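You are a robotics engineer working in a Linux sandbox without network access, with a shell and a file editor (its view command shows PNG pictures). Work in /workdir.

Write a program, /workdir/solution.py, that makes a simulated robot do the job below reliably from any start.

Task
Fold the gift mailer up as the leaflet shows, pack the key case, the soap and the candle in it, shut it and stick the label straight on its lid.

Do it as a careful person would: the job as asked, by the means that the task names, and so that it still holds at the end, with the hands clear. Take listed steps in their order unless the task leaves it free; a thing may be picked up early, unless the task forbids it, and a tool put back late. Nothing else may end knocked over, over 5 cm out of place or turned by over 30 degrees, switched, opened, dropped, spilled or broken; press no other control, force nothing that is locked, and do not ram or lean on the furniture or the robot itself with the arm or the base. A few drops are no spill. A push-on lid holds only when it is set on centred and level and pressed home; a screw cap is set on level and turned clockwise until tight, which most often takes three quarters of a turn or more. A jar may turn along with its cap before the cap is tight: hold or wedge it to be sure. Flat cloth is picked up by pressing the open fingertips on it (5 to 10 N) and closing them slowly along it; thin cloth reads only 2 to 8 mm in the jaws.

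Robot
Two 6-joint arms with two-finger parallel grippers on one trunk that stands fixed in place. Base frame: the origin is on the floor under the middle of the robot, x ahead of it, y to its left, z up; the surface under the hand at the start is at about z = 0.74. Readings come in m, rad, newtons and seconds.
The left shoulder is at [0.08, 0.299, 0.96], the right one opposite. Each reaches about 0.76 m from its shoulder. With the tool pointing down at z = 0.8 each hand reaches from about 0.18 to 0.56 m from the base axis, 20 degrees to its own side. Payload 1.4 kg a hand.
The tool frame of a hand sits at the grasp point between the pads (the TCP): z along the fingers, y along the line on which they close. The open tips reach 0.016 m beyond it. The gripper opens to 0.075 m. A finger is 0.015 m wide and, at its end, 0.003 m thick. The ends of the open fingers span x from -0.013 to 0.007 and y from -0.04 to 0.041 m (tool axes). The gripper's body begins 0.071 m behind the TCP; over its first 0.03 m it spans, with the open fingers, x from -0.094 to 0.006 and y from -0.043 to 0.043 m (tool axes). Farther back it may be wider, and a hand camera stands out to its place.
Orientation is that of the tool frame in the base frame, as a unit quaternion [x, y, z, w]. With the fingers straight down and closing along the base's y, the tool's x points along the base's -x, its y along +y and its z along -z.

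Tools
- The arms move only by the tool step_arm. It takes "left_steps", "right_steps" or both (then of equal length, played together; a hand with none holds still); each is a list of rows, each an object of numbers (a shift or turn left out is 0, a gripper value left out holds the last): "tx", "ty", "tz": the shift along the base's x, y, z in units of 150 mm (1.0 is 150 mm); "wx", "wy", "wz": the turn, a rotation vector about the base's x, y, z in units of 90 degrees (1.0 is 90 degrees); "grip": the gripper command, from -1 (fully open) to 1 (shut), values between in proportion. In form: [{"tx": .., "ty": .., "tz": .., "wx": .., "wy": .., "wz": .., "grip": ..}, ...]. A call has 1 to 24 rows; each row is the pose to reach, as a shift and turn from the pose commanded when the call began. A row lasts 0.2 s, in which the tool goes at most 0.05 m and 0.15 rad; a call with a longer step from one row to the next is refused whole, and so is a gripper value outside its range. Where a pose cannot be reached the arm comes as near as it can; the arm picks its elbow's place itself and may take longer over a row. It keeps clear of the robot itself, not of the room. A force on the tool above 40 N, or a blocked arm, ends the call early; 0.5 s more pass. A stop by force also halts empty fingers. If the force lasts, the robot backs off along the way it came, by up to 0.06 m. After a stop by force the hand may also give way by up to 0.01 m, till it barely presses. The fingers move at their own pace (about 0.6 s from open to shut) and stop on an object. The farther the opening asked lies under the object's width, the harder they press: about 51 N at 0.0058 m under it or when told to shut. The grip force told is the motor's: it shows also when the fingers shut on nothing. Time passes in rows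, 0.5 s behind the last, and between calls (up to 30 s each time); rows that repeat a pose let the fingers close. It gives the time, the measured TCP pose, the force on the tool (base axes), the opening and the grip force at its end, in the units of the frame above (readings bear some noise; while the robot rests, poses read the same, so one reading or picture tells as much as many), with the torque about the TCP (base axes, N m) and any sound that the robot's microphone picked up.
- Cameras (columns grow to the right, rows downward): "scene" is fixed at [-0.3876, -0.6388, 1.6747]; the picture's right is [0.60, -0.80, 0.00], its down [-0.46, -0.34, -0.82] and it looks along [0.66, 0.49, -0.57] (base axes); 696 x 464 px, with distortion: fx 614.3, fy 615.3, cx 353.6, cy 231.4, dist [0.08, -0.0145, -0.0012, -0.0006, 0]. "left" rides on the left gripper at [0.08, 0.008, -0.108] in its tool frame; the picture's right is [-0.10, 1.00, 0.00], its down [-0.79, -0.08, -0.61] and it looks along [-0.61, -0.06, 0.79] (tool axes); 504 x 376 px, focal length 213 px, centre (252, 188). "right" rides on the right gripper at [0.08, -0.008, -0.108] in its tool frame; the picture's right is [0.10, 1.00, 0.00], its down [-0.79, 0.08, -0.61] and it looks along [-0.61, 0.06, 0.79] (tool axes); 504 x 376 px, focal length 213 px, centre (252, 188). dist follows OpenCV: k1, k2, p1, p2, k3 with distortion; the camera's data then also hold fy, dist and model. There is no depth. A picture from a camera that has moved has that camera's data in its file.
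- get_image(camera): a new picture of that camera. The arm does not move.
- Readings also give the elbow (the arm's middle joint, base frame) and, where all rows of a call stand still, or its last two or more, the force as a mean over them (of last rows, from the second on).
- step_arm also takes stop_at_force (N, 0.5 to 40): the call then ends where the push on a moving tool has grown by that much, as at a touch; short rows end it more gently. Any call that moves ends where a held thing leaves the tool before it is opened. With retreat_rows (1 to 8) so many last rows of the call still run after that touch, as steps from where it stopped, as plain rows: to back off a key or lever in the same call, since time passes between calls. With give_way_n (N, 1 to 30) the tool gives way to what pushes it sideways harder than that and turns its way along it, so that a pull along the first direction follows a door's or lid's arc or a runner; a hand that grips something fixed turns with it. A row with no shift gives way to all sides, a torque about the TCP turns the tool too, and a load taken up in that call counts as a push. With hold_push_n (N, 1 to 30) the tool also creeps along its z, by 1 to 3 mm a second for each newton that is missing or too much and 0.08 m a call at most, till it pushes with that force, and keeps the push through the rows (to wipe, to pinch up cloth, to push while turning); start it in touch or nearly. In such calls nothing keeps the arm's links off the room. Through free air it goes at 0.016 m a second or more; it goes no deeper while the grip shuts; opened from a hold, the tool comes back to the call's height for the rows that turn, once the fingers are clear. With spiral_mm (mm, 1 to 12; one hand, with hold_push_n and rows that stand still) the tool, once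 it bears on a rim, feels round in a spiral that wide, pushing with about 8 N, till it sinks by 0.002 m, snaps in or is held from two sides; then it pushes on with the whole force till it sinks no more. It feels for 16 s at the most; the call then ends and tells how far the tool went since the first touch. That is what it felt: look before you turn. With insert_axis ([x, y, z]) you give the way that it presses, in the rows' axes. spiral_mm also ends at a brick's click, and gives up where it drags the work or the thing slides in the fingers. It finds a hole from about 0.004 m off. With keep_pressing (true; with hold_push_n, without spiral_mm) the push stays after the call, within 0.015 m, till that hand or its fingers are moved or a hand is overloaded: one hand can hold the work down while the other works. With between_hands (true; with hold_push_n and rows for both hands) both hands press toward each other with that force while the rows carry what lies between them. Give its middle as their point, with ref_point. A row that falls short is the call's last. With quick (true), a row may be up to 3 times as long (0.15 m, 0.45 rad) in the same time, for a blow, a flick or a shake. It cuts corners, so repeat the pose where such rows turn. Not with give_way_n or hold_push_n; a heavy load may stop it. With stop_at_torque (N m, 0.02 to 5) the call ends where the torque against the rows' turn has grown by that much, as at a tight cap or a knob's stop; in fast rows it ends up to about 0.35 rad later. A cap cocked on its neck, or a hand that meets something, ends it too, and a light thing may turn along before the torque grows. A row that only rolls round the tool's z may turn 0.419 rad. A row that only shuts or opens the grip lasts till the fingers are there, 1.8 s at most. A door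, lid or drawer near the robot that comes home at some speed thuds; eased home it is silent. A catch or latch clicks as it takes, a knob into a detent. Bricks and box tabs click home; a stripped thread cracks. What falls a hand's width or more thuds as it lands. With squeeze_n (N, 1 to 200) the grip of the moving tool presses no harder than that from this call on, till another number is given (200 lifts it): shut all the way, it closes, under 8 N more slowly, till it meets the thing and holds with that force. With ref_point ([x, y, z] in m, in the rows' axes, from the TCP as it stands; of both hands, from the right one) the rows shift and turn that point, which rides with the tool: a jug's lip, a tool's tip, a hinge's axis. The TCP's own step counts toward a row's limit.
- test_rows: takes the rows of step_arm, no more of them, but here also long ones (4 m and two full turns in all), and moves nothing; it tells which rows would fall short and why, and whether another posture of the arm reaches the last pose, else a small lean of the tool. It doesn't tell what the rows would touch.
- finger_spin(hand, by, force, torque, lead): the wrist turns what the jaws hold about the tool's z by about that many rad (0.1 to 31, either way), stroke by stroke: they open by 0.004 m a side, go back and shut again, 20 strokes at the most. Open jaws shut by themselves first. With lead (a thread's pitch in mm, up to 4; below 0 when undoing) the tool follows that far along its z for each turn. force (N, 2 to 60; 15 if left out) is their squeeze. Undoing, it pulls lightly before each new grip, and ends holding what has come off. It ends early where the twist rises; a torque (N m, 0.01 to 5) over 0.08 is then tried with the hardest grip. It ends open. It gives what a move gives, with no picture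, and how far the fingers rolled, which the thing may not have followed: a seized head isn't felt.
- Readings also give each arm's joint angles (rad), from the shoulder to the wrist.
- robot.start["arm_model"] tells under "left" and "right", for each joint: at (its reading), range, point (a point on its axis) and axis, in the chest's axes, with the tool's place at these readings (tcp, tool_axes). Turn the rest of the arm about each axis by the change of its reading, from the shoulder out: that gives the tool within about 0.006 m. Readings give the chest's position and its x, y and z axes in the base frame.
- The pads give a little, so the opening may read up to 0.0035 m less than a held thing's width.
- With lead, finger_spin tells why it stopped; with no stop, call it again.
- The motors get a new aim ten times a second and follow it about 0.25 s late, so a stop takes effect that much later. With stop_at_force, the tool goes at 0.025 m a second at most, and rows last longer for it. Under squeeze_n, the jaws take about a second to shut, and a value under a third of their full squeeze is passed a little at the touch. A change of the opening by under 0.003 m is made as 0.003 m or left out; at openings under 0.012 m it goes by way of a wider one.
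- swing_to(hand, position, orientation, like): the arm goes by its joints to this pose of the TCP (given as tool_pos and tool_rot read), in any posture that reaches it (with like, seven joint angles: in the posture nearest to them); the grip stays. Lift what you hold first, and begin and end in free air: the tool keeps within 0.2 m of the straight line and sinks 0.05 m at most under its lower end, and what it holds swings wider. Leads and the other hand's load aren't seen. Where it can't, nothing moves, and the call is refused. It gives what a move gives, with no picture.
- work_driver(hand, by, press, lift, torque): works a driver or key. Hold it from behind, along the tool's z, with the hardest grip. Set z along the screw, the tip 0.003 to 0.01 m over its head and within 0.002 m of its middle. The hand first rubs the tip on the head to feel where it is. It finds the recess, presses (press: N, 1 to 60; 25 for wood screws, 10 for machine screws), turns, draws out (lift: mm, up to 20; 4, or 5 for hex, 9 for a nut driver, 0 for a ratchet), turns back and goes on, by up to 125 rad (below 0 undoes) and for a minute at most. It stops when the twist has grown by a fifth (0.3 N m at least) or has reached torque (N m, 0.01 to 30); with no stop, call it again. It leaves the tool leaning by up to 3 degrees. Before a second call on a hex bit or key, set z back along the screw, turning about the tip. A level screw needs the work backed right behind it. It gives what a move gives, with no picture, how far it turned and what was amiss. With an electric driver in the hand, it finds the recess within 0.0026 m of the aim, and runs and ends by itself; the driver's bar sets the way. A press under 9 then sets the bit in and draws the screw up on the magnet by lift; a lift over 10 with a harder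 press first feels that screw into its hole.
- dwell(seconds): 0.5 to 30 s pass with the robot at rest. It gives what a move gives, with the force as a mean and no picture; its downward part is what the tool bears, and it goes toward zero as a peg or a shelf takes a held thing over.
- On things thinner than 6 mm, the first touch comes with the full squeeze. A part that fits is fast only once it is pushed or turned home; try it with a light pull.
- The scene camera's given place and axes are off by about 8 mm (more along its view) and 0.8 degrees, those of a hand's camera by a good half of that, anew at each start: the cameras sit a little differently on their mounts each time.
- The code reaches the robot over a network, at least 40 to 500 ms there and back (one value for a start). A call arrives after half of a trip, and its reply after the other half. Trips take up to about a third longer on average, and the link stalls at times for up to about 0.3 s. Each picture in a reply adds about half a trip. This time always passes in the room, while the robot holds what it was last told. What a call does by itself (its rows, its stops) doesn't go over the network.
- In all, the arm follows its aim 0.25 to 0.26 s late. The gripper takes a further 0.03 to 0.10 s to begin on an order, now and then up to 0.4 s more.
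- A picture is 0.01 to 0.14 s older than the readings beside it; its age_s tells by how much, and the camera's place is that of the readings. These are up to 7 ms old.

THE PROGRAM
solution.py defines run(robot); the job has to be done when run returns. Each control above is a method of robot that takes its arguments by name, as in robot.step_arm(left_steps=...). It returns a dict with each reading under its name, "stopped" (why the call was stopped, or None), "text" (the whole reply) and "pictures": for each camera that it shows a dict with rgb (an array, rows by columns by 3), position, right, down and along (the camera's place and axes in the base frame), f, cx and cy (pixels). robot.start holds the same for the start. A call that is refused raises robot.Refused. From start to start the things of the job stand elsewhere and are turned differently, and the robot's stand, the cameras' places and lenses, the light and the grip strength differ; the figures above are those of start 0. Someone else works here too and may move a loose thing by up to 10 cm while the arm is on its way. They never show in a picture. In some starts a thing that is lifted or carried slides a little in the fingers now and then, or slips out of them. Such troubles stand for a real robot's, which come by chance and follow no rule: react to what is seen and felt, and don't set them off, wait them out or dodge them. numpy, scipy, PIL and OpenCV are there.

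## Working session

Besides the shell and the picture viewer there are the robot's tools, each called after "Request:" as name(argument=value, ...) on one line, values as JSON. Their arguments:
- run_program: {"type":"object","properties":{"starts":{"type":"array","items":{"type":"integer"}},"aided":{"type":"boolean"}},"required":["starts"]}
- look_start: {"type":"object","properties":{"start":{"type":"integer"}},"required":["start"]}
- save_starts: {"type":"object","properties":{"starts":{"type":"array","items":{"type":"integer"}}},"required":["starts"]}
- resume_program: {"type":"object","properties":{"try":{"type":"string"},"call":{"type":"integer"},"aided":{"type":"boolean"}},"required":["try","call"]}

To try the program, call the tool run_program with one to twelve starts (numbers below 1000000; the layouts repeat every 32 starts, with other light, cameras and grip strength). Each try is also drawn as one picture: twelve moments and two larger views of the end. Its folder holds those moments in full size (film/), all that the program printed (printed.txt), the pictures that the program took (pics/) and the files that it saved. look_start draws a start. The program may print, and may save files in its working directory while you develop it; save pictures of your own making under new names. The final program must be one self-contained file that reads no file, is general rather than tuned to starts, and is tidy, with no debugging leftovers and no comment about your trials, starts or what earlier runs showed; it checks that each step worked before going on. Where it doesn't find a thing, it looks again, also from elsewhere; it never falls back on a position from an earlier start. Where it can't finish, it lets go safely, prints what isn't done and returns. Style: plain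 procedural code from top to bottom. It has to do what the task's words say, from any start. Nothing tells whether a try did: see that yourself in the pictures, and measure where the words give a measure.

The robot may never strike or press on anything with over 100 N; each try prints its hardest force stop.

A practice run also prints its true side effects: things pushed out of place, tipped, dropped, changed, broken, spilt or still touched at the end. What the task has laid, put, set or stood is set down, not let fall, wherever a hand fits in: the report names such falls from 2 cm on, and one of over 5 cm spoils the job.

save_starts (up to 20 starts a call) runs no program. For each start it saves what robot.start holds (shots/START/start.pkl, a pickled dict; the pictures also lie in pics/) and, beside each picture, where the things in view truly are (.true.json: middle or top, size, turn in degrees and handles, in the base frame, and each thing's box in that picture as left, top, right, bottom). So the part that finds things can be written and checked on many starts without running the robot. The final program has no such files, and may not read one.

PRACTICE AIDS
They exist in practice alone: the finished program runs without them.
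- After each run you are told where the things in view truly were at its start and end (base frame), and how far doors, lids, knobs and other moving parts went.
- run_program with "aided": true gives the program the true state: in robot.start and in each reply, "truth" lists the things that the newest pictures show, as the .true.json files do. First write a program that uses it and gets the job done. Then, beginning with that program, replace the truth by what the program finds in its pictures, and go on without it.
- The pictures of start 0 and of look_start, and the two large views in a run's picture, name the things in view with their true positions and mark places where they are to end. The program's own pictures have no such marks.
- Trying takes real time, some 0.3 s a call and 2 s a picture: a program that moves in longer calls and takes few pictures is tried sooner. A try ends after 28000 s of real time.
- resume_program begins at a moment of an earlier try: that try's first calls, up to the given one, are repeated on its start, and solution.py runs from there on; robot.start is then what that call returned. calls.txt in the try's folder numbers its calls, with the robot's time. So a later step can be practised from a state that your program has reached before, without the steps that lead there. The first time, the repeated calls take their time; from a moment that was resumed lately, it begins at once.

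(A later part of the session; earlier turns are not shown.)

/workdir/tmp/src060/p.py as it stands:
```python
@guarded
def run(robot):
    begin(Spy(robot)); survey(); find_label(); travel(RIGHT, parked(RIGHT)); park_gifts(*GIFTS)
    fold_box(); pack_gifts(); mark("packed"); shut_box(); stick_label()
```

```bash
cd /workdir && cat src/c.py src/dev.py src/p.py src/i.py
```

```text
# ---------------------------------------------------------------- moving and looking

class Trouble(Exception):
    """A step did not work."""


state = {"robot": None, "now": None, "aim": {}, "jaws": {LEFT: 75, RIGHT: 75}, "adrift": {},
         "heard": "", "gifts": {}, "slipped": []}


def begin(robot):
    state["robot"], state["now"] = robot, robot.start
    for s, word in NAME.items():
        state["aim"][s] = reading(s)
        belief["mount"][s] = inv(reading(s)) @ given_camera(robot.start["pictures"][word])


def reading(s):
    now = state["now"]
    return pose(now[NAME[s] + "_tool_pos"], Rotation.from_quat(now[NAME[s] + "_tool_rot"]).as_matrix())


def where(s):
    return true_tool(s, inverse(s, reading(s)))


def aimed(s):
    return true_tool(s, inverse(s, state["aim"][s]))


def opening(s):
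    return 1000 * state["now"][NAME[s] + "_opening"]


def force(s):
    return np.array(state["now"][NAME[s] + "_wrist_force"])


def tip(T):
    return apply(T, TIP)


def raised(T, mm):
    return offset(0, 0, mm) @ T


def backed(T, mm):
    return T @ offset(0, 0, -mm)


def hand(s, at, cam, lean=0, tilt=0, point=(1, 0, 16)):
    """The pose that puts a point of the hand at a place (both mm), told for the right hand and mirrored for the left.

    The camera's side faces the azimuth cam; the hand leans toward that side, then tilts toward its -y finger.
    """
    R = frame(-EZ, rot(EZ, cam) @ EX) @ rot(EX, tilt) @ rot(EY, -lean)
    return np.diag([s, 1, 1, 1]) @ pose((np.array(at) - R @ point) / 1000, R) @ np.diag([1, s, 1, 1])


def command_for(s, T):
    q = motor_angles(s, T)
    if q is None or (q < Q_LOW - 0.15).any() or (q > Q_HIGH + 0.15).any():
        raise Trouble(f"the {NAME[s]} hand cannot reach {np.round(tip(T), 2)}")
    return forward(s, np.clip(q, Q_LOW, Q_HIGH))[0]


def row(s, command, jaws):
    now = state["aim"][s]
    shift = (command[:3, 3] - now[:3, 3]) / 0.15
    turn = Rotation.from_matrix(command[:3, :3] @ now[:3, :3].T).as_rotvec() / (np.pi / 2)
    values = [*shift, *turn, np.clip(1 - jaws / 37.5, -1, 1)]
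    return dict(zip(("tx", "ty", "tz", "wx", "wy", "wz", "grip"), map(float, values)))


def play(paths, **options):
    """Run equally long lists of (command, opening), one for each hand that moves."""
    while next(iter(paths.values())):
        rows = {NAME[s] + "_steps": [row(s, *step) for step in path[:24]] for s, path in paths.items()}
        reply = state["now"] = state["robot"].step_arm(**rows, **options)
        state["heard"] += str(reply.get("heard", ""))
        stop = reply["stopped"] and re.search(r"row (\d+)", reply["text"])
        done = min(int(stop.group(1)) if stop else 24, len(next(iter(rows.values()))))
        for s, path in paths.items():
            state["aim"][s], state["jaws"][s] = path[done - 1]
        for s, word in NAME.items():
            if reply["stopped"] or word + " hand out of reach" in reply["text"]:
                state["aim"][s], state["adrift"][s] = reading(s), not reply["stopped"]
        if reply["stopped"] and "left the tool" not in reply["stopped"]:
            raise Trouble(reply["stopped"])
        paths = {s: path[done:] for s, path in paths.items()}
        if reply["stopped"]:
            again = {s: (path[0][0] if path else state["aim"][s], state["jaws"][s]) for s, path in paths.items()}
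            paths = {s: [(between(state["aim"][s], again[s][0], t), again[s][1]) for t in (0.3, 0.6)] + path for s, path in paths.items()}


def move(ways, step=30, turn=7, **options):
    """Move the hands in step through waypoints, each a pose or (pose, opening), in rows of so many mm and degrees."""
    at = {s: (aimed(s), state["jaws"][s]) for s in ways}
    paths = {s: [] for s in ways}
    for k in range(max(map(len, ways.values()))):
        to = {s: way[min(k, len(way) - 1)] for s, way in ways.items()}
        to = {s: w if isinstance(w, tuple) else (w, at[s][1]) for s, w in to.items()}
        far, wide = np.max([distance(at[s][0], to[s][0]) for s in ways], 0)
        n = max(1, int(np.ceil(max(1000 * far / step, np.degrees(wide) / turn))))
        for s in ways:
            paths[s] += [(command_for(s, between(at[s][0], to[s][0], t)), at[s][1] + t * (to[s][1] - at[s][1]))
                         for t in np.arange(1, n + 1) / n]
        at = to
    play(paths, **options)


def go(s, *way, **options):
    move({s: way}, **options)


def travel(s, *way, jaws=None):
    """Go through free air by the joints, which never asks for a posture that the arm cannot take."""
    q, path = inverse(s, state["aim"][s]), []
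    for T in way:
        goal = inverse(s, command_for(s, T))
        fine = [forward(s, q + t * (goal - q))[0] for t in np.linspace(0, 1, 9)]
        far, wide = 8 * np.max([distance(A, B) for A, B in zip(fine, fine[1:])], 0)
        n = max(1, int(np.ceil(max(far / 0.04, wide / 0.135))))
        path += [(forward(s, q + t * (goal - q))[0], state["jaws"][s] if jaws is None else jaws) for t in np.arange(1, n + 1) / n]
        q = goal
    play({s: path})
    if state["adrift"].get(s) or distance(reading(s), state["aim"][s])[0] > 0.012:
        resync(s, way[-1])


def set_jaws(s, mm, **options):
    play({s: [(state["aim"][s], mm)]}, **options)


def wait(seconds):
    state["now"] = state["robot"].dwell(seconds=seconds)


def resync(s, T):
    """Go to T by an absolute command, after a call in which the robot has shifted the command by itself."""
    C = command_for(s, T)
    state["now"] = state["robot"].swing_to(hand=NAME[s], position=C[:3, 3].tolist(),
                                           orientation=Rotation.from_matrix(C[:3, :3]).as_quat().tolist())
    state["aim"][s], state["adrift"][s] = C, False


def settle(s, T, times=2):
    """Correct the command until the fingertips stand where T has them, in spite of the joints' friction."""
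    for _ in range(times):
        miss = tip(T) - tip(where(s))
        if np.linalg.norm(miss) > 0.001:
            go(s, pose(0.9 * miss) @ aimed(s))


def steer(goals, **options):
    """Take hands that work against a load to their (pose, opening), by keeping the command ahead by the present lag."""
    lags = {s: np.clip(tip(aimed(s)) - tip(where(s)), -0.028, 0.028) for s in goals}
    move({s: [(pose(lags[s]) @ T, gap)] for s, (T, gap) in goals.items()}, step=7, turn=4, **options)


def feel_down(s, depth, push=4):
    """Lower the hand in small steps until something bears it."""
    for _ in range(int(depth / 3) + 1):
        go(s, raised(aimed(s), -3))
        if tip(where(s))[2] - tip(aimed(s))[2] > 0.002 and force(s)[2] > push:
            return True
    return False


def in_jaws(s, name):
    """Tell the filter that this panel lies flat between the pads of a hand."""
    q, x = inverse(s, reading(s)), belief["x"]

    def miss(x):
        G = inv(box(x) @ panel_poses(bends(x))[name]) @ true_tool(s, q, x)
        return np.array([apply(G, (0, 0, 0.008))[2] - CARD / 2, G[2, 0], G[2, 2]])
    kalman(np.stack([miss(x + e) - miss(x) for e in 1e-5 * np.eye(len(x))], 1) / 1e-5, -miss(x), np.diag([0.001, 0.03, 0.04]) ** 2)


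def picture(source):
    name = NAME.get(source, source)
    return prepare(source, state["robot"].get_image(camera=name)["pictures"][name], state["now"])


def look(*sources):
    """Update the belief about the mailer from these cameras; True if any of them saw it as expected."""
    return max(fit_box(picture(source)) for source in sources) > 0


def find_box(*sources):
    """Look at the mailer where it stands free, and search for it if it is not where it was.  Gives the share of its outline that fits."""
    expect_box(box(), 3, 2)
    pics = [picture(source) for source in sources]
    shares = [fit_box(pic) for pic in pics]
    if shares[-1] < 0.6:
        expect_box(match_box(pics), 8, 5)
        shares = [fit_box(pic) for pic in pics]
    if max(shares) < 0.55:
        raise Trouble("the mailer is not to be seen as it should be")
    return np.mean(shares)

# ---- development only
import pickle, copy, base64, zlib, warnings, time as _time; warnings.simplefilter("ignore")
LOG = []; DEV = {"tf": {}, "D": np.eye(4), "n0": 0}
np.set_printoptions(precision=1, suppress=True, linewidth=200)
TN = {"base": "", "front": " front wall", "back": " back wall", "lid": " lid", "tuck": " tuck flap"}
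TC = {"base": (0, 0), "front": (0, -86), "back": (0, 86), "lid": (0, 170.3), "tuck": (0, 251)}
for _n, _s in (("left", -1), ("right", 1)):
    for _a, _b, _c in (("back ear", "back ear", (107.6, 84.6)), ("front ear", "front ear", (107.6, -84.6)), ("inner", "inner wall", (197.85, 0)), ("wing", "lid wing", (102.2, 170)), ("outer", "outer wall", (122.9, 0)), ("top", "wall top", (160.9, 0))):
        TN[_n + " " + _a] = f" {_n} {_b}"; TC[_n + " " + _a] = (_c[0] * _s, _c[1])
def snap(): return copy.deepcopy(({k: v for k, v in state.items() if k not in ("robot", "now")}, belief, DEV))
class Spy:
    def __init__(self, robot): self.r = robot; self.start = robot.start; self.Refused = robot.Refused
    def __getattr__(self, name):
        def call(**k):
            r = getattr(self.r, name)(**k); LOG.append([name, dict(r), k.get("camera"), None])
            if r.get("stopped"): print("STOP", calls(), r["stopped"][:30], end=" ")
            if "out of reach" in r["text"]: print("SHORT", calls(), r["text"].split("out of reach")[1][35:110].split("\n")[0])
            if "heard" in r["text"]: print("HEARD", str(r.get("heard"))[:12], end=" ")
            if r.get("truth"): DEV["truth"] = r["truth"]; true_state()
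            return r
        return call
def calls(): return DEV["n0"] + len(LOG)
_fit_box = fit_box
def fit_box(pic, start=None):
    before = snap(); share = _fit_box(pic, start)
    if LOG: LOG[-1][3] = (pic.get("fit"), share, before, pic.get("q"))
    if not share: print("NOFIT", calls(), end=" ")
    return share
MARKS = {}
def mark(name):
    wait(0.5); MARKS[name] = (calls(), snap()); print("MARK", name, calls())
def save(): pickle.dump((LOG, MARKS, DEV["n0"]), open("log.pkl", "wb"))
def restore(robot):
    n, (st, b, d) = pickle.loads(zlib.decompress(base64.b64decode(SAVED)))
    state.update(st, robot=Spy(robot), now=robot.start); belief.update(b); DEV.update(d, n0=n)
def true_state():
    t = {k["name"]: k for k in DEV.get("truth", [])}; F = DEV["tf"]; seen = []
    for n in TN:
        k = t.get("gift mailer" + TN[n])
        if k and "now" in k: F[n] = k["now"]
        if k and (n == "base" or PANELS[n][0] in seen): seen.append(n)
    DEV["fresh"] = [n for n in TN if "gift mailer" + TN[n] in t]
    if len(seen) < 3: return None, F
    P = panel_poses(F)
    A = np.array([apply(P[n], [TC[n][0] / 1000, TC[n][1] / 1000, 0.0013]) for n in seen]); B = np.array([t["gift mailer" + TN[n]]["centre"] for n in seen])
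    R = Rotation.align_vectors(B - B.mean(0), A - A.mean(0))[0].as_matrix()
    return DEV["D"] @ pose(B.mean(0) - R @ A.mean(0), R), F
def ab(n): return "".join(w[0] for w in n.split()) if " " in n else n[:2]
def tell(tag="", est=True):
    B, F = true_state(); b = bends()
    d = "?" if B is None else "%.0f %.0f %.0f|%.0f %.0f %.0f" % (*(untwist(inv(box()) @ B) * np.repeat([1000, 57.3], 3)),)
    print(tag, "[%s]" % d, " ".join("%s=%.0f%s" % (ab(n), v, "/%.0f" % b[n] if est and abs(b[n] - v) > 3 else "") for n, v in F.items() if n in DEV["fresh"] and (abs(v) > 2.5 or abs(b[n]) > 4)))
def ang(*names):
    true_state(); print("<" + " ".join("%.0f" % DEV["tf"].get(n, 0) + "?" * (n not in DEV["fresh"]) for n in names) + ">", end=" ")
def brief(s, point=(1, 0, 16)):
    p = apply(inv(box()) @ where(s), np.array(point) * [1, s, 1] / 1000) * 1000
    print("(%.0f %.0f %.0f|%.0f %.0f %.0f)" % (*p, *(box()[:3, :3] @ force(s))), end=" ")
def align():
    DEV["D"] = np.eye(4); B = true_state()[0]
    if B is not None: DEV["D"] = on_table(box()[0, 3], box()[1, 3], yaw_of(box())) @ inv(on_table(B[0, 3], B[1, 3], yaw_of(B)))
def gt(name):
    k = {k["name"]: k for k in DEV.get("truth", [])}.get(name)
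    if k is None: print("{?}", end=" "); return
    c = apply(DEV["D"], k["centre"]); B = true_state()[0]; t = c - tip(where(LEFT))
    print("{tip %.0f %.0f %.0f z%.0f tilt %s" % (*(1000 * t), 1000 * (c[2] - TABLE), k.get("tilt")), "" if B is None or np.linalg.norm(c - B[:3, 3]) > .1 else "box %.0f %.0f %.0f" % (*(1000 * apply(inv(B), c)[:2]), wrap(k["yaw"] - yaw_of(B), 180)), end="} ")
def guarded(f):
    def run(robot):
        try: f(robot)
        except Exception as e:
            import traceback; print("FAILED", repr(e)[:150], [(k.name, k.lineno) for k in traceback.extract_tb(e.__traceback__)][1:5])
        finally: save()
    run.inner = f
    return run
def lt(tag, E):
    k = {k["name"]: k for k in DEV.get("truth", [])}.get("label")
    print(tag, k and (np.round(1000 * apply(inv(E) @ DEV["D"], k["centre"])), round(wrap(k["yaw"] + yaw_of(DEV["D"]) - yaw_of(E))), k["tilt"], k["foot_top_z"]), np.round(1000 * apply(inv(E), tip(where(RIGHT)))), np.round(force(RIGHT)))
_run = run
@guarded
def run(robot):
    _run(Spy(robot))


# ---------------------------------------------------------------- the job

def make_room():
    survey()
    find_label()
    travel(RIGHT, parked(RIGHT))
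    park_gifts(*GIFTS)


def clear_hands():
    """Set down what the hands still hold, let go and draw them back."""
    for s in NAME:
        try:
            holds = {k: state["jaws"][k] == 0 and opening(k) > 1 for k in NAME}
            if holds[s] and not holds[-s]:
                feel_down(s, 1000 * (tip(where(s))[2] - TABLE) - 10)
            if holds[s]:
                set_jaws(s, opening(s) + 16, squeeze_n=200)
            if tip(where(s))[2] < TABLE + 0.14:
                go(s, backed(aimed(s), 45), raised(backed(aimed(s), 45), 100))
            travel(s, parked(s))
        except (Trouble, state["robot"].Refused) as trouble:
            print(f"The {NAME[s]} hand could not be drawn back: {trouble}.")


def run(robot):
    begin(robot)
    steps = [("finding the things", make_room), ("folding the mailer", fold_box), ("packing the gifts", pack_gifts),
             ("shutting the lid", shut_box), ("sticking the label on", stick_label)]
    try:
        while steps:
            steps[0][1]()
            steps.pop(0)
        print("The mailer is folded, packed, shut and labelled.")
    except (Trouble, robot.Refused) as trouble:
        print(f"Stopped because {trouble}.  Not done: {', '.join(name for name, _ in steps)}.")
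        import traceback; print([(k.name, k.lineno) for k in traceback.extract_tb(trouble.__traceback__)][1:5], calls())  #D
    clear_hands()
```

```bash
cd /workdir && cat src/d.py
```

```text
# ---------------------------------------------------------------- finding the blank

def pointing(at, toward, lean, spin):
    """A hand with its tips at a place in the room, pointing down but for a lean toward an azimuth."""
    sn, cs = sincos(toward)
    R = rot([sn, -cs, 0], lean) @ rot(EZ, spin) @ frame(-EZ, -EX)
    return pose(np.array(at) - R @ TIP, R)


def parked(s):
    return pointing([0.22, -0.45 * s, 0.98], 0, 0, -20 * s)


def expect_flat(spread=0.3):
    for name in CREASES:
        expect_bend(name, 0, spread)


def fit_blank(pic):
    start, share = match_blank([pic], box()[:2, 3], 0.06, yaw_of(box()) + np.arange(-10, 11, 2))
    return share > 0.1 and fit_box(pic, start) > 0


def find_blank(*sources):
    """Look at the flat blank, wherever it may have got to.  True if it lies where it was believed to."""
    before, pics = box(), [picture(source) for source in sources]
    expect_box(match_blank(pics, before[:2, 3], 0.15, yaw_of(before) + np.arange(-120, 121, 3))[0], 5, 2)
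    expect_flat()
    if not any([fit_box(pic) for pic in pics]):
        raise Trouble("the blank is not to be seen")
    return (np.array(distance(before, box())) < (0.012, 0.06)).all()


def leaflet_foot(pics):
    """How far ahead the wood of the table gives way to the white of the leaflet."""
    xs, votes = np.arange(0.84, 0.55, -0.004), 0
    for pic in pics:
        r, g, b = np.log(cv2.GaussianBlur(pic["rgb"].astype(np.float32), (0, 0), 1) + 4).transpose(2, 0, 1)
        wood = (r - b > 0.25) & (r - g > 0.05) & (r - g < 0.4)
        warmth, light = (r - b) / np.median((r - b)[wood]), (r > np.median(r[wood]) - 0.5) & (r - b > -0.2)
        votes += np.nansum(top_view(pic, light * np.where(warmth < 0.6, 1.0, -1.0), xs, np.arange(-0.15, 0.08, 0.005), TABLE), 1)
    return xs[np.cumsum(votes).argmax()]


def survey():
    """Find the blank and the leaflet, and learn the errors of both arms by looking at the blank from several sides."""
    pics = {s: [prepare(s, state["now"]["pictures"][word], state["now"])] for s, word in NAME.items()}
    move({s: [parked(s)] for s in NAME})
    views = [picture("scene")]
    for s in NAME:
        for x, y, z, toward, lean, spin in ((0.4, 0.06, 0.89, 30, 15, 30), (0.38, 0.05, 0.82, 90, 35, -20), (0.4, 0.03, 0.83, 40, 25, 100)):
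            go(s, pointing((x, 0.02 - s * y, z), s * toward, lean, s * spin))
            pics[s].append(picture(s))
        go(s, parked(s))
        if not fit_mount(s, pics[s]):
            print(f"The {NAME[s]} camera's mount could not be checked.")
        views += pics[s][1:]
    expect_box(match_blank(views, (0.42, 0.03), 0.25, np.arange(0, 360, 4))[0], 20, 2.5)
    expect_flat()
    fits = [fit_blank(pic) for pic in views]
    if not any(fits[1:4]) or not any(fits[4:]):
        raise Trouble("the blank is not to be seen")
    state["leaflet"] = leaflet_foot(views[1:])
    print(sum(fits), "leaflet %.3f" % state["leaflet"], end=" "); align(); tell("survey")  #D


# ---------------------------------------------------------------- turning the blank on the table

# Here places on the table and on the blank are complex numbers, and a blank's pose is its middle and its heading.
# One fingertip pins the blank at a pivot, while another pushes it round by a place on its rim, which has an inward normal.
PIVOTS = np.array([-85j, 0, 80j, 160j, 240j] + [x * s + y * 1j for s in NAME for x, y in (
    (65, 0), (130, 0), (200, 0), (105, -80), (105, 85), (105, 175))]) / 1000
PUSHED, INWARD = np.array([((x * s + y * 1j) / 1000, nx * s + ny * 1j) for s in NAME for x, y, nx, ny in (
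    (210, -47, 0, 1), (210, 47, 0, -1), (160, -50, 0, 1), (160, 50, 0, -1), (132, -85, -1, 0), (132, 85, -1, 0), (60, -120, 0, 1),
    (129, 157, -0.79, 0.61), (137, 180, -1, 0), (115, 201, -0.33, -0.94), (72, 245, -1, 0), (35, 283, 0, -1))]).T
CORNERS = RIM[RIM[:, 5] > 0][::6, :2] @ (1, 1j)
TABLE_DEPTH = 0.5


def spot(T):
    return T[0, 3] + 1j * T[1, 3]


def heading(T):
    return np.exp(1j * np.radians(yaw_of(T)))


def feeder_edge():
    """How far to the left the label feeder reaches."""
    return apply(state["label"], [(-0.06, -0.033, 0), (-0.06, 0.097, 0), (0.06, -0.033, 0)])[:, 1].max()


def feeder_gap(places):
    """How far places are from the label feeder."""
    F = state["label"] @ offset(0, 26, 0)
    local = (places - spot(F)) / heading(F)
    return np.hypot(np.maximum(0, abs(local.real) - 0.06), np.maximum(0, abs(local.imag) - 0.071))


def free_room(middle, facing):
    """How far a blank in these poses stays from the leaflet, the feeder and the gifts, and its middle from the table's edge."""
    rim = middle[..., None] + facing[..., None] * CORNERS
    gaps = np.minimum(feeder_gap(rim), np.minimum(state["leaflet"] - rim.real, GIFT_SIDE - rim.imag)).min(-1)
    return np.minimum(gaps, (middle + 0.06j * facing).real - (state["leaflet"] - TABLE_DEPTH) - 0.07)


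def finger_lean(s, tips, stance, way, z=0):
    """The direction from a shoulder to its fingertips, and the lean (degrees) with which they reach there and trail along a way.

    The stance is the turn of the hand's camera away from the side of its shoulder.
    """
    out = tips - (0.06 - 0.3j * s)
    reach, out = abs(out) + max(0, z - 50) / 2500 - 0.035 * abs(stance.imag), out / abs(out)
    return out, out * (np.interp(reach, (0.45, 0.59), (0, 29)) + 14j * stance.imag - 10 * np.maximum(0, (way / out).real)) - 6 * way


def footprint(s, tips, stance, way):
    """Places under a hand's camera, body, wrist and arm, and the room that it has to work on the table there."""
    out, lean = (v[..., None] for v in finger_lean(s, tips, stance, way))
    places = (tips[..., None] + out * (-0.08 * stance, 0.075 * stance, 0.045 * stance, -0.08, -0.19, -0.3)
              - lean * np.radians((0.124, 0.058, 0.18, 0.2, 0.1, 0)))
    return places, np.min([0.58 - abs(tips - (0.06 - 0.3j * s)), tips.real - (state["leaflet"] - TABLE_DEPTH + 0.02), 0.12 - tips.imag * s,
                           places[..., :3].real.min(-1) - 0.205, feeder_gap(places[..., :2]).min(-1) - 0.055], 0)


def strokes(middle, facing, spare):
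    """Each push that is possible with so much room to spare, as hand, stance, pivot, place on the rim, normal, angle,
    and the pose that it gives."""
    found, least = [], min(0.018 + spare, free_room(np.array(middle), np.array(facing)) - 0.001)
    for sense in (1, -1):
        angles = sense * np.radians(np.arange(0, 101, 5))
        turn, pivots = np.exp(1j * angles), (middle + facing * PIVOTS)[:, None]
        middles = pivots + turn * (middle - pivots)
        lever = PUSHED - PIVOTS[:, None]
        free = free_room(middles, facing * turn) > least
        p, c = np.nonzero(((1j * sense * lever / INWARD).real > 0.55 * abs(lever)) & (abs(lever) > 0.14)
                          & ~np.isin(PUSHED, state["slipped"][-3:]) & free[:, :3].all(1)[:, None])
        tips = pivots[p] + turn * facing * (lever[p, c] - 0.01 * INWARD[c])[:, None]
        ways = turn * facing * INWARD[c][:, None]
        for s in NAME:
            (pin, pin_room), out = footprint(-s, pivots[p], 1, 0), finger_lean(s, tips, 1, 0)[0]
            for stance in (1, 1j, -1j):
                pusher, room = footprint(s, tips, stance, ways)
                room = np.minimum(np.minimum(room, pin_room), abs(pusher[..., None] - pin[..., None, :]).min((-1, -2)) - 0.135)
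                # The sloping side of a fingertip would ride up on the card, and far out it cannot trail in a push away from the shoulder.
                grips = ((ways / out / stance).real < 0.3) & ((ways / out).real < np.interp(abs(tips - spot(pose(foot(s)))), (0.37, 0.45), (1.1, 0.4)))
                i, k = np.nonzero(np.logical_and.accumulate(free[p] & grips & (room > spare), 1)[:, 2:])
                found.append([s + 0 * i, stance + 0 * i, PIVOTS[p[i]], PUSHED[c[i]], INWARD[c[i]], angles[k + 2],
                              middles[p[i], k + 2], facing * turn[k + 2]])
    return np.hstack(found).T


def off_goal(middle, facing, margin):
    """How far a blank is from the poses in which its left flap can be taken, in about the number of pushes that it needs."""
    return sum(np.maximum(0, miss + margin) for miss in (
        (abs(np.degrees(np.angle(1j * facing))) - 15) / 70, (abs(middle.real - 0.365) - 0.06) / 0.15, (abs(middle.imag) - 0.125) / 0.15))


def next_stroke(spare=0.01):
    """The first push of a short series that brings the blank to its goal, if need be with less room to spare."""
    queue, seen = [(0, 0, 0, spot(box()), heading(box()), None)], set()
    while queue and len(seen) < 5000:
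        _, _, count, middle, facing, first = heapq.heappop(queue)
        options = strokes(middle, facing, spare if count else spare - 0.01)
        middles, facings = options[:, 6:].T
        left = off_goal(middles, facings, 0.1)
        if (left == 0).any():
            return first if count else options[np.argmin(100 * left + off_goal(middles, facings, 0.2) + 0.02 * abs(options[:, 5]))]
        for i in np.argsort(left):
            cell = round(middles[i].real / 0.02), round(middles[i].imag / 0.04), round(np.angle(facings[i]) / 0.17)
            if cell not in seen:
                seen.add(cell)
                heapq.heappush(queue, (count + 1.6 * left[i], len(seen), count + 1, middles[i], facings[i], first if count else options[i]))
    if spare < 0:
        raise Trouble("there is no room to turn the blank")
    return next_stroke(spare - 0.008)


def fingertip(s, place, z, stance=1, way=0):
    out, lean = finger_lean(s, place, stance, way, z)
    return pointing((place.real, place.imag, TABLE + z / 1000), np.angle(lean, True), abs(lean), np.angle(out * stance, True))


def push_round(s, stance, pivot, pushed, inward, angle):
    """Make one push.  False if the blank did not follow it."""
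    def pin(z):
        return fingertip(-s, spot(box()) + heading(box()) * pivot, z)

    def pusher(z, share=0, gap=0):
        turn = np.exp(1j * share * (angle + 0.03 * np.sign(angle)))
        place = spot(box()) + heading(box()) * (pivot + turn * (pushed - gap * inward - pivot))
        return fingertip(s, place, z, stance, heading(box()) * turn * inward)
    travel(s, pusher(110, 0, 0.012), pusher(60, 0, 0.012), jaws=0)
    travel(-s, pin(110), pin(60), jaws=0)
    if not find_blank("scene", s, -s):
        overlook()
        return True
    move({-s: [pin(12), pin(-3)], s: [pusher(12, 0, 0.012), pusher(0, 0, 0.012)]}, step=12)
    try:
        go(s, *[pusher(0, share) for share in np.linspace(0, 1, 2 + int(abs(angle) / 0.15))], step=4, hold_push_n=1)
    except Trouble:
        print("A fingertip jammed on the table.")
    lag = pose(tip(where(s)) - tip(pusher(0, 1)))
    print("z%.0f lag%.0f" % (1000 * lag[2, 3], 1000 * abs(spot(lag))), end=" ")  #D
    move({-s: [pin(-3), pin(70)], s: [lag @ pusher(20, 1), lag @ pusher(70, 1)]}, step=15)
    resync(s, lag @ pusher(75, 1))
    expected = about(1000 * tip(pin(0)), EZ, np.degrees(angle)) @ box()
    expect_box(expected, 10, 5)
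    overlook()
    print("miss %.0f %.0f" % (1000 * distance(expected, box())[0], np.sign(angle) * wrap(yaw_of(box()) - yaw_of(expected))))  #D
    return abs(wrap(yaw_of(box()) - yaw_of(expected))) < 0.6 * abs(np.degrees(angle))


def overlook():
    move({s: [raised(aimed(s), max(0, 120 - 1000 * (tip(aimed(s))[2] - TABLE))), fingertip(s, 0.43 - 0.27j * s, 190)] for s in NAME})
    find_blank("scene", LEFT, RIGHT)
    print("is %.2f %.2f %.0f" % (*box()[:2, 3], yaw_of(box())), end=" ")  #D


def turn_blank():
    """Bring the blank to lie in front of the robot, with its lid away from it."""
    overlook()
    for _ in range(20):
        if off_goal(spot(box()), heading(box()), 0) == 0:
            return
        s, stance, pivot, pushed, inward, angle, *_ = next_stroke()
        print("LR"[int(s.real > 0)], round(np.angle(stance, True)), "%.0f,%.0f" % (1000 * pushed.real, 1000 * pushed.imag), round(np.degrees(angle.real)), end=": ")  #D
        if not push_round(int(s.real), stance, pivot, pushed, inward, angle.real):
            state["slipped"].append(pushed)
    raise Trouble("the blank could not be turned")


# ---------------------------------------------------------------- folding

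def away(s):
    return on_table(min(box()[0, 3], 0.39), box()[1, 3], -90) @ hand(s, (230, -20, 200), -90, 10, -10)


def holding(s, name):
    """The hand's pose in the flat coordinates of the panel that it holds."""
    return inv(panel(name)) @ where(s)


def expect_held(s, name, grip, mm, deg, lying=False, **angles):
    for crease, (angle, spread) in angles.items():
        expect_bend(crease.replace("_", " "), angle, spread)
    expect_box(where(s) @ inv(grip) @ inv(panel_poses(bends())[name]), mm, deg, lying)
    in_jaws(s, name)


def card_in(s):
    return 1.2 < opening(s) < 4.5


def take_flap(s):
    """Pin the blank, flick the end of a side flap up with a fingertip, get under it and grip it.  True if that worked."""
    def pin(z):
        return box() @ hand(-s, (0, 18, z), -60, 20, -15)

    def edge(x, z, tilt=22, lean=0):
        return box() @ hand(s, (x, 22, z), -90, lean, -tilt, (1, -12, 16))
    move({-s: [(pin(40), 0)], s: [(edge(240, 60), 24)]})
    if not find_blank("scene", -s, s):
        return False
    go(-s, pin(-1), step=10)
    look(s)
    go(s, edge(237, 12), edge(237, 0), step=10)
    go(s, edge(221, 0), step=1, hold_push_n=1)
    go(s, edge(221, 7), edge(239, 7), edge(237, 0), step=3)
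    go(s, edge(222, 0), step=1, hold_push_n=1)
    go(s, edge(221, 20), edge(216, 32, 45, 10), edge(203, 38, 56, 20), step=4)
    resync(s, edge(203, 38, 56, 20))
    go(s, (box() @ hand(s, (200.5, 22, 38.8), -90, 20, -56), 0))
    set_jaws(s, 0)
    print("flap", opening(s), end=" ")  #D
    go(-s, pin(30), pin(130))
    return card_in(s)


WALL_GRIP = hand(RIGHT, (50, -99.5, 1.4), 0, 42, 90)


def hand_over():
    """Tip the blank up by its left flap, and take its front wall with the right hand.  True if that worked."""
    flap_grip, flat = hand(LEFT, (208, 22, 1.4), -90, 20, -90), on_table(min(0.37, state["leaflet"] - 0.31), 0.04, -75)
    B = flat @ about((55, 283, 0), -EX, 45) @ about((55, 0, 0), EY, 10)
    travel(RIGHT, parked(RIGHT))
    go(LEFT, between(box(), flat, 0.6) @ inv(box()) @ aimed(LEFT), B @ flap_grip, step=20)
    if not card_in(LEFT):
        return False
    expect_flat(2)
    expect_held(LEFT, "left inner", flap_grip, 8, 4, left_outer=(0, 5), left_top=(0, 4), left_inner=(0, 4))
    travel(RIGHT, *[backed(B @ WALL_GRIP @ offset(0, 15, 0), mm) for mm in (90, 55)], jaws=75)
    for _ in range(3):
        look("scene", RIGHT)
        tell("lifted")  #D
        G = panel("front") @ WALL_GRIP
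        go(RIGHT, backed(G, 45), G)
        settle(RIGHT, G)
        set_jaws(RIGHT, 0)
        print("wall", opening(RIGHT), end=" ")  #D
        if card_in(RIGHT):
            A = aimed(LEFT)
            set_jaws(LEFT, 30)
            go(LEFT, backed(A, 50))
            expect_flat(2)
            expect_held(RIGHT, "front", WALL_GRIP, 4, 3, left_outer=(0, 5), left_top=(0, 4), left_inner=(0, 4))
            look("scene", LEFT)
            tell("handed")  #D
            return card_in(RIGHT)
        set_jaws(RIGHT, 75)
        go(RIGHT, backed(G, 55))
        expect_box(box(), 12, 5, False)
    raise Trouble("the front wall could not be gripped")


def take_blank():
    for _ in range(6):
        turn_blank()
        if take_flap(LEFT) and hand_over():
            return
        for s in NAME:
            set_jaws(s, 24)
            go(s, backed(aimed(s), 30))
        expect_box(box(), 20, 10)
    raise Trouble("the blank could not be picked up")


def crease_back_wall():
    """With the front wall in one hand and a wing of the lid in the other, shut the blank like a book."""
    grip, wing_grip = holding(RIGHT, "front"), hand(LEFT, (85, 182, 1.3), -90, -22, -90)
    B = raised(on_table(min(0.44, state["leaflet"] - 0.235), 0.02, -51), 220) @ about((0, 0, 0), EY, 21) @ about((0, 0, 0), -EX, 31)
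    travel(LEFT, parked(LEFT), jaws=60)
    go(RIGHT, B @ grip)
    expect_held(RIGHT, "front", grip, 3, 1.5, front=(0, 3), back=(0, 2), lid=(0, 2))
    travel(LEFT, backed(B @ wing_grip, 100), backed(B @ wing_grip, 70))
    look("scene")
    tell("book")  #D
    for _ in range(3):
        G = panel("left wing") @ wing_grip
        go(LEFT, backed(G, 65), G)
        settle(LEFT, G)
        set_jaws(LEFT, 0)
        print("wing", opening(LEFT), end=" ")  #D
        if card_in(LEFT):
            break
        set_jaws(LEFT, 75)
        go(LEFT, backed(G, 70))
        expect_held(RIGHT, "front", grip, 8, 4)
        look("scene", LEFT)
    else:
        raise Trouble("the lid's wing could not be gripped")
    grip, G = holding(RIGHT, "front"), holding(LEFT, "back")

    def shut(deg, beyond=0, lid=0):
        return where(RIGHT) @ inv(grip) @ bend("back", deg) @ bend("lid", lid) @ offset(0, 0, beyond) @ G
    go(LEFT, *[shut(deg, 10) for deg in range(22, 160, 22)], step=12)
    for _ in range(3):
        go(LEFT, pose(tip(shut(163, 10)) - tip(where(LEFT))) @ aimed(LEFT))
    ang("front", "back", "lid")  #D
    wait(14)
    go(LEFT, shut(145, 0, -15), shut(125, 0, -35), shut(110, 0, -48), step=12)
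    go(LEFT, shut(100, 0, -20), step=12)
    set_jaws(LEFT, 50)
    go(LEFT, backed(shut(100, 0, -20), 75))
    expect_held(RIGHT, "front", grip, 3, 2, front=(0, 5), back=(86, 6), lid=(-14, 6), left_wing=(0, 3),
                left_back_ear=(-30, 12), right_back_ear=(-30, 12))
    look("scene", RIGHT)
    tell("creased")  #D
    travel(LEFT, parked(LEFT))


def lay_down(B):
    """Set the blank down by its front wall, which bends that wall upright."""
    grip = state["grip"] = holding(RIGHT, "front")

    def at(pitch, front, z=0):
        return raised(B, z) @ about((0, 51.5, 0), -EX, pitch) @ bend("front", front) @ grip
    go(RIGHT, at(50, 0, 60))
    go(RIGHT, at(50, 0, 5), at(35, 25), at(20, 55), at(0, 90, 9), step=12, turn=5)
    feel_down(RIGHT, 18)
    expect_held(RIGHT, "front", grip, 6, 3, True, front=(87, 3), back=(bends()["back"], 4))
    travel(LEFT, away(LEFT))
    look("scene", LEFT)
    tell("laid")  #D
```

```bash
cd /workdir && cat src/e.py src/f.py
```

```text
def shifted(T, x, y, z):
    """A pose moved by so many mm along the mailer's axes."""
    return pose(box()[:3, :3] @ (x, y, z) / 1000) @ T


def front_grip(s):
    return hand(s, (50, -51.5, 49), 0, 42, 0)


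def expect_standing(s, mm=4, deg=2):
    """The mailer lies on the table, with its front wall in this hand."""
    expect_held(s, "front", state["grip"], mm, deg, True)


def inspect(s):
    """Look at the mailer from its side.  Gives the hand's picture."""
    travel(s, away(s))
    look("scene")
    pic = picture(s)
    fit_box(pic)
    return pic


def nudge_back_wall(s):
    """Push the standing lid forward from behind, so that the back wall comes to rest as upright as its crease lets it."""
    def at(x, y, z):
        return box() @ hand(s, (x, y - bends()["lid"], z), -160, -33, -20)
    go(s, at(175, 45, 110), at(175, 128, 118), at(108, 128, 118), at(108, 75, 125))
    go(s, at(108, 44, 125), at(108, 68, 125), step=8)
    go(s, at(175, 65, 150))


def fold_ear(s, e, loose):
    """Push the front (e = -1) or back (e = 1) ear round until it lies on its wall, from where it springs back to a right angle."""
    B = box()

    def push(deg, r=None, up=0):
        (sn, cs), r = sincos(deg), r or 35 + (e > 0) * np.interp(deg, (-10, 40, 80, 110), (0, 6, 5, 0))
        x, y, edge = 85 + r * cs + 3 * sn, e * (51.5 - r * sn + 3 * cs), (4, 0, 15)
        if e < 0:
            return B @ hand(s, (x, y, 37 + up), -160, *(np.interp(deg, (80, 150), v) for v in ((-36, -41), (-26, 7))), edge)
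        # The back wall gives way: start low on its ear, and follow the wall as it leans back.
        at = x, y, np.interp(deg, (20, 80), (15, 35)) + up
        first, last = hand(s, at, -90, -4, -50, edge), hand(s, at, -160, -22, np.interp(deg, (100, 170), (-48, -53)), edge)
        wall = about((0, 51.5, 0), -EX, np.interp(deg, (60, 170), (2, 22 if loose else 7)))
        return B @ wall @ between(first, last, np.clip((deg - 20) / 80, 0, 1))
    travel(s, push(5, 85, 45 if e < 0 else 25), jaws=0)
    go(s, push(-20, 72, 5), push(-32 - 8 * e, 52), *[push(deg) for deg in range(-20 - 10 * (e + 1), 181, 20)], step=10)
    ang(NAME[s] + (" back ear" if e > 0 else " front ear"))  #D
    wait(2)
    go(s, *[push(deg, 35) for deg in (150, 120, 100)], shifted(push(100, 35), 70 * s, 0, 15), step=15)


def ear_stands(pic, name):
    """Whether the brown cut edge on top of an ear shows between teal faces, at about a right angle to its wall."""
    rim = RIM[(RIM_PANEL == list(PANELS).index(name)) & (abs(RIM[:, :2]) > (0.095, 0.103)).all(1)]
    ridges = []
    for deg in range(84, 126, 2):
        T = panel(PANELS[name][0]) @ bend(name, deg)
        uv, normals = across(pic, camera(pic), apply(T, np.c_[rim[:, :2], np.full(len(rim), CARD / 2)]), rim[:, 2:4] @ T[:3, :2].T)
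        before, edge, beyond = (sample(pic["teal"], uv + k * normals, 0) for k in (-2.5, 0, 2.5))
        ridges.append(np.mean(np.minimum(before, beyond) - edge))
    print("%.0f@%d" % (100 * max(ridges), 84 + 2 * np.argmax(ridges)), end=" ")  #D
    return max(ridges) > 0.025


def fold_ears(s, loose):
    """Fold both ears of a side in.  The back wall is loose until the first side is finished."""
    ears = {-1: NAME[s] + " front ear", 1: NAME[s] + " back ear"}
    unfolded = list(ears)
    for _ in range(4):
        for e in unfolded:
            fold_ear(s, e, loose)
            expect_bend(ears[e], 96, 3)
        if loose:
            nudge_back_wall(s)
            expect_bend("back", 88, 6)
        expect_standing(-s)
        pic = inspect(s)
        unfolded = [e for e in ears if not ear_stands(pic, ears[e])]
        tell("ears")  #D
        if not unfolded and bends()["back"] > 82:
            return
    raise Trouble(f"the {NAME[s]} ears do not stand in" if unfolded else "the back wall does not stand upright")


def press_top(s, middle):
    """Press the inner edge of a double wall's top down, which seats its tab fully and wedges the ears."""
    T = box() @ hand(s, (middle - 2, -5, 77), -90, 35)
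    go(s, (raised(T, 12), 0), T)
    settle(s, T)
    feel_down(s, 18, 12)
    go(s, raised(T, 25))


def roll_side(s, loose):
    """Raise a side flap, roll it over the ears between the open fingers, pinch it and press its tab home."""
    B, H, word = box(), where(-s), NAME[s]

    def jaws(x, z, tilt, lean, gap, y=-2):
        return B @ hand(s, (x, y, z), -90, lean, -tilt, (1, -gap / 2, 16)), gap

    def sw(): ang(word + " outer", word + " top", word + " inner")  #D
    def lifted(z, front):
        return B @ offset(0, 0.45 * z, z) @ bend("front", front) @ state["grip"]
    rest = 50 if loose else 86
    move({s: [jaws(275, 170, 30, 15, 0), jaws(265, 85, 45, 15, 0, 35)], -s: [lifted(25, (rest + 80) / 2), lifted(110, rest)]})
    go(s, jaws(203, 82, 48, 15, 0, 35), step=20)
    move({s: [jaws(200, 45, 50, 22, 0, 5), jaws(184, 72, 50, 30, 0)], -s: [lifted(25, (rest + 80) / 2), raised(H, 4)]}, step=10, turn=3)
    settle(-s, raised(H, 4))
    feel_down(-s, 9)
    go(s, jaws(150, 92, 50, 30, 0), jaws(160, 60, 50, 32, 55), step=12)
    go(s, jaws(140, 50, 50, 35, 60), jaws(91, 50, 50, 35, 60), step=8)
    sw()  #D
    go(s, jaws(91, 48, 35, 40, 60), jaws(91, 48, 5, 40, 60), step=10, turn=4)
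    state["heard"] = ""
    go(s, jaws(90, 42, 0, 42, 45, 5), jaws(90, 32, 0, 44, 40, 15), jaws(90, 28, 0, 45, 32, 22), step=5)
    sw()  #D
    go(s, *[jaws(90, 27, 0, 45, gap, 22) for gap in (28, 24, 20, 16, 13)], step=2)
    sw()  #D
    for squeeze in (6, 10, 16):
        go(s, jaws(85, 27, 0, 45, 0, 22), squeeze_n=squeeze)
        middle = abs(1000 * apply(inv(B), tip(where(s)))[0])
        for z in range(22, 6, -3):
            go(s, jaws(85, z, 0, 45, 0, 22), step=2)
            if "click" in state["heard"] or force(s)[2] > 18:
                break
        sw(); ang("front", "back")  #D
        if "click" in state["heard"]:
            break
    set_jaws(s, 28, squeeze_n=200)
    go(s, jaws(99, 30, 0, 45, 28, 22), jaws(99, 90, 0, 45, 28, 0))
    press_top(s, middle)
    if "click" not in state["heard"]:
        raise Trouble(f"the tab of the {word} wall does not click home")
    for part, deg, spread in (("outer", 89.7, 0.4), ("top", 87, 1), ("inner", 93, 1), ("front ear", 90, 1), ("back ear", 90, 1)):
        expect_bend(f"{word} {part}", deg, spread)
    expect_standing(-s)
    inspect(s)
    tell("rolled")  #D


def take_front(s):
    for _ in range(3):
        G = panel("front") @ inv(bend("front", 90)) @ front_grip(s)
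        travel(s, raised(backed(G, 60), 110), backed(G, 60), jaws=26)
        go(s, backed(G, 35), G)
        settle(s, G)
        set_jaws(s, 0)
        if card_in(s):
            in_jaws(s, "front")
            state["grip"] = holding(s, "front")
            return
        let_go(s)
        travel(s, away(s))
        find_box("scene", s)
    raise Trouble("the front wall could not be gripped")


def let_go(s):
    set_jaws(s, 22)
    go(s, backed(aimed(s), 45), raised(backed(aimed(s), 60), 130))


def change_hands(s, B):
    """Take the front wall over with this hand, and move the mailer to B."""
    take_front(s)
    let_go(-s)
    travel(-s, parked(-s))
    slide(s, B)


def slide(s, B):
    H = B @ inv(box()) @ aimed(s)
    go(s, raised(aimed(s), 3), raised(H, 3), H, step=15, turn=4)
    expect_standing(s)
    inspect(-s)
    tell("slid")  #D


def fold_box():
    take_blank()
    crease_back_wall()
    y = max(-0.02, feeder_edge() + 0.255)
    lay_down(on_table(0.387, y, -92 + 70 * y))
    mark("laid")  #D
    fold_ears(LEFT, True)
    roll_side(LEFT, True)
    mark("rolled")  #D
    change_hands(LEFT, on_table(0.38, max(0.04, feeder_edge() + 0.325), -86))
    fold_ears(RIGHT, False)
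    roll_side(RIGHT, False)
    mark("rolled2")  #D


# ---------------------------------------------------------------- shutting

def standing_lid():
    """The mailer's frame, tipped with the lid so that the lid stands upright in it."""
    return panel("lid") @ inv(panel_poses({"back": 90})["lid"])


def wing_jaws(s, L, x, y, gap, z=126):
    """The hand beside the lid, with the tip of its front finger at x, y."""
    return L @ hand(s, (x, y, z), 180, -55, 0, (1, -gap / 2 - 1, 16)), gap


def fold_wing(s):
    """Push a wing forward and round with the front finger, then pinch it flat on the lid."""
    for _ in range(3):
        L = standing_lid()

        def push(deg):
            # The lid gives way: start low and far out on the wing.
            (sn, cs), r = sincos(deg), np.interp(deg, (0, 45, 80, 115), (49, 55, 51, 42))
            return wing_jaws(s, L, 77.5 + r * cs + 4 * sn, 51.5 - r * sn + 4 * cs, 58, np.interp(deg, (70, 130), (114, 126)))
        travel(s, wing_jaws(s, L, 180, 78, 58, 170)[0], jaws=58)
        go(s, wing_jaws(s, L, 160, 78, 58, 138), wing_jaws(s, L, 126, 78, 58, 114), wing_jaws(s, L, 126, 64, 58, 114))
        go(s, *map(push, (0, 20, 40, 60, 80, 105, 130)), step=8)
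        go(s, wing_jaws(s, L, 48, 43, 10), step=4)
        go(s, wing_jaws(s, L, 48, 48, 0), squeeze_n=25)
        ang(NAME[s] + " wing", "lid", "back"); print(opening(s), end=" ")  #D
        if 3.8 < opening(s) < 9:
            return
        leave_wing(s)
        expect_bend(NAME[s] + " wing", 30, 15)
        expect_bend("lid", bends()["lid"] + 4, 6)
        expect_box(box(), 5, 3)
        inspect(s)
    raise Trouble(f"the {NAME[s]} wing could not be folded")


def leave_wing(s):
    L = standing_lid()
    go(s, wing_jaws(s, L, 48, 20, 45), wing_jaws(s, L, 90, 5, 60), wing_jaws(s, L, 150, 20, 60, 145), step=12, squeeze_n=200)
    expect_bend(NAME[s] + " wing", 100, 5)


def lid_point(lid, tuck, name, flat_y):
    """A place (mm) on the outside of the lid or its flap, half way along them, when they are bent so."""
    return 1000 * apply(panel_poses({"back": bends()["back"], "lid": lid, "tuck": tuck})[name], (0, flat_y / 1000, -0.001))


def shut_lid(s):
    """Bend the flap over with the front finger, take lid and flap between the fingertips and steer the flap in."""
    B, held, lid0 = box(), where(-s), bends()["lid"]

    def vee(lid, tuck=120, wide=0):
        front, pitch = lid_point(lid, tuck, "tuck", 267), max(0, 0.6 * (lid - 30))
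        gap = wide + 44 / sincos(lid - pitch)[1]
        return B @ about(front, EX, pitch) @ hand(s, front + (5, 0, 2), 0, 30, 0, (1, gap / 2, 16)), gap

    def press(lid):
        return B @ hand(s, lid_point(lid, 0, "lid", 175) + (5, 0, 2), 0, 30, 0, (1, -38, 16)), 75
    set_jaws(-s, 0, squeeze_n=200)
    go(s, shifted(aimed(s), 30 * s, 0, 50))
    travel(s, shifted(vee(lid0, 0, 20)[0], 150 * s, 28, 5), jaws=64)
    go(s, shifted(vee(lid0, 0, 20)[0], 0, 28, 0), vee(lid0, 0, 20))
    for tuck, yields in ((15, 3), (30, 5), (45, 6), (60, 6), (75, 5), (90, 4), (105, 2), (120, 0)):
        steer({s: vee(lid0 + yields, tuck, 20), -s: (held, 0)})
    steer({s: vee(lid0), -s: (held, 0)})
    ang("back", "lid", "tuck")  #D
    leave_wing(-s)
    stop = B @ hand(-s, (35, 53, 25), -90, -8, -50, (6, 0, 16))
    travel(-s, shifted(stop, -110 * s, 25, 70), jaws=0)
    go(-s, shifted(stop, -50 * s, 25, 15), shifted(stop, 0, 20, 0), stop)
    for lid in (10, 20, 30, 40, 48, 55, 60, 64):
        steer({s: vee(lid, min(120, 174 - lid))})
        if lid in (40, 55, 64): ang("lid", "tuck", "left wing", "right wing")  #D
        if np.linalg.norm(force(s)) > 25:
            raise Trouble("the lid jams")
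    for lid in (62, 72, 82, 92, 97):
        go(s, press(lid), step=5, turn=4)
        if lid in (62, 97): ang("lid", "tuck")  #D
        if np.linalg.norm(force(s)) > 22:
            break
    wait(5)
    go(s, raised(aimed(s), 70))
    go(-s, shifted(stop, 0, 20, 0), shifted(stop, -50 * s, 25, 15), shifted(stop, -90 * s, 25, 110))


def shut_box():
    find_box("scene", RIGHT)
    take_front(LEFT)
    y = max(0.02, feeder_edge() + 0.25)
    slide(LEFT, on_table(0.34, y, -90 + 130 * y))
    fold_wing(RIGHT)
    let_go(LEFT)
    expect_box(box(), 6, 4)
    expect_bend("lid", bends()["lid"], 4)
    expect_bend("right wing", 172, 1)
    in_jaws(RIGHT, "lid")
    inspect(LEFT)
    tell("pinched")  #D
    fold_wing(LEFT)
    wait(8)
    leave_wing(LEFT)
    mark("wings")  #D
    shut_lid(LEFT)
    for name, deg, spread in (("front", 89.5, 0.5), ("back", 90.5, 0.7), ("lid", 90.5, 0.7), ("tuck", 90, 1), ("left wing", 103, 1), ("right wing", 103, 1)):
        expect_bend(name, deg, spread)
    move({s: [(away(s), 75)] for s in NAME})
    if find_box(LEFT, RIGHT) < 0.65:
        raise Trouble("the lid is not shut")
    tell("shut"); mark("shut")  #D
```

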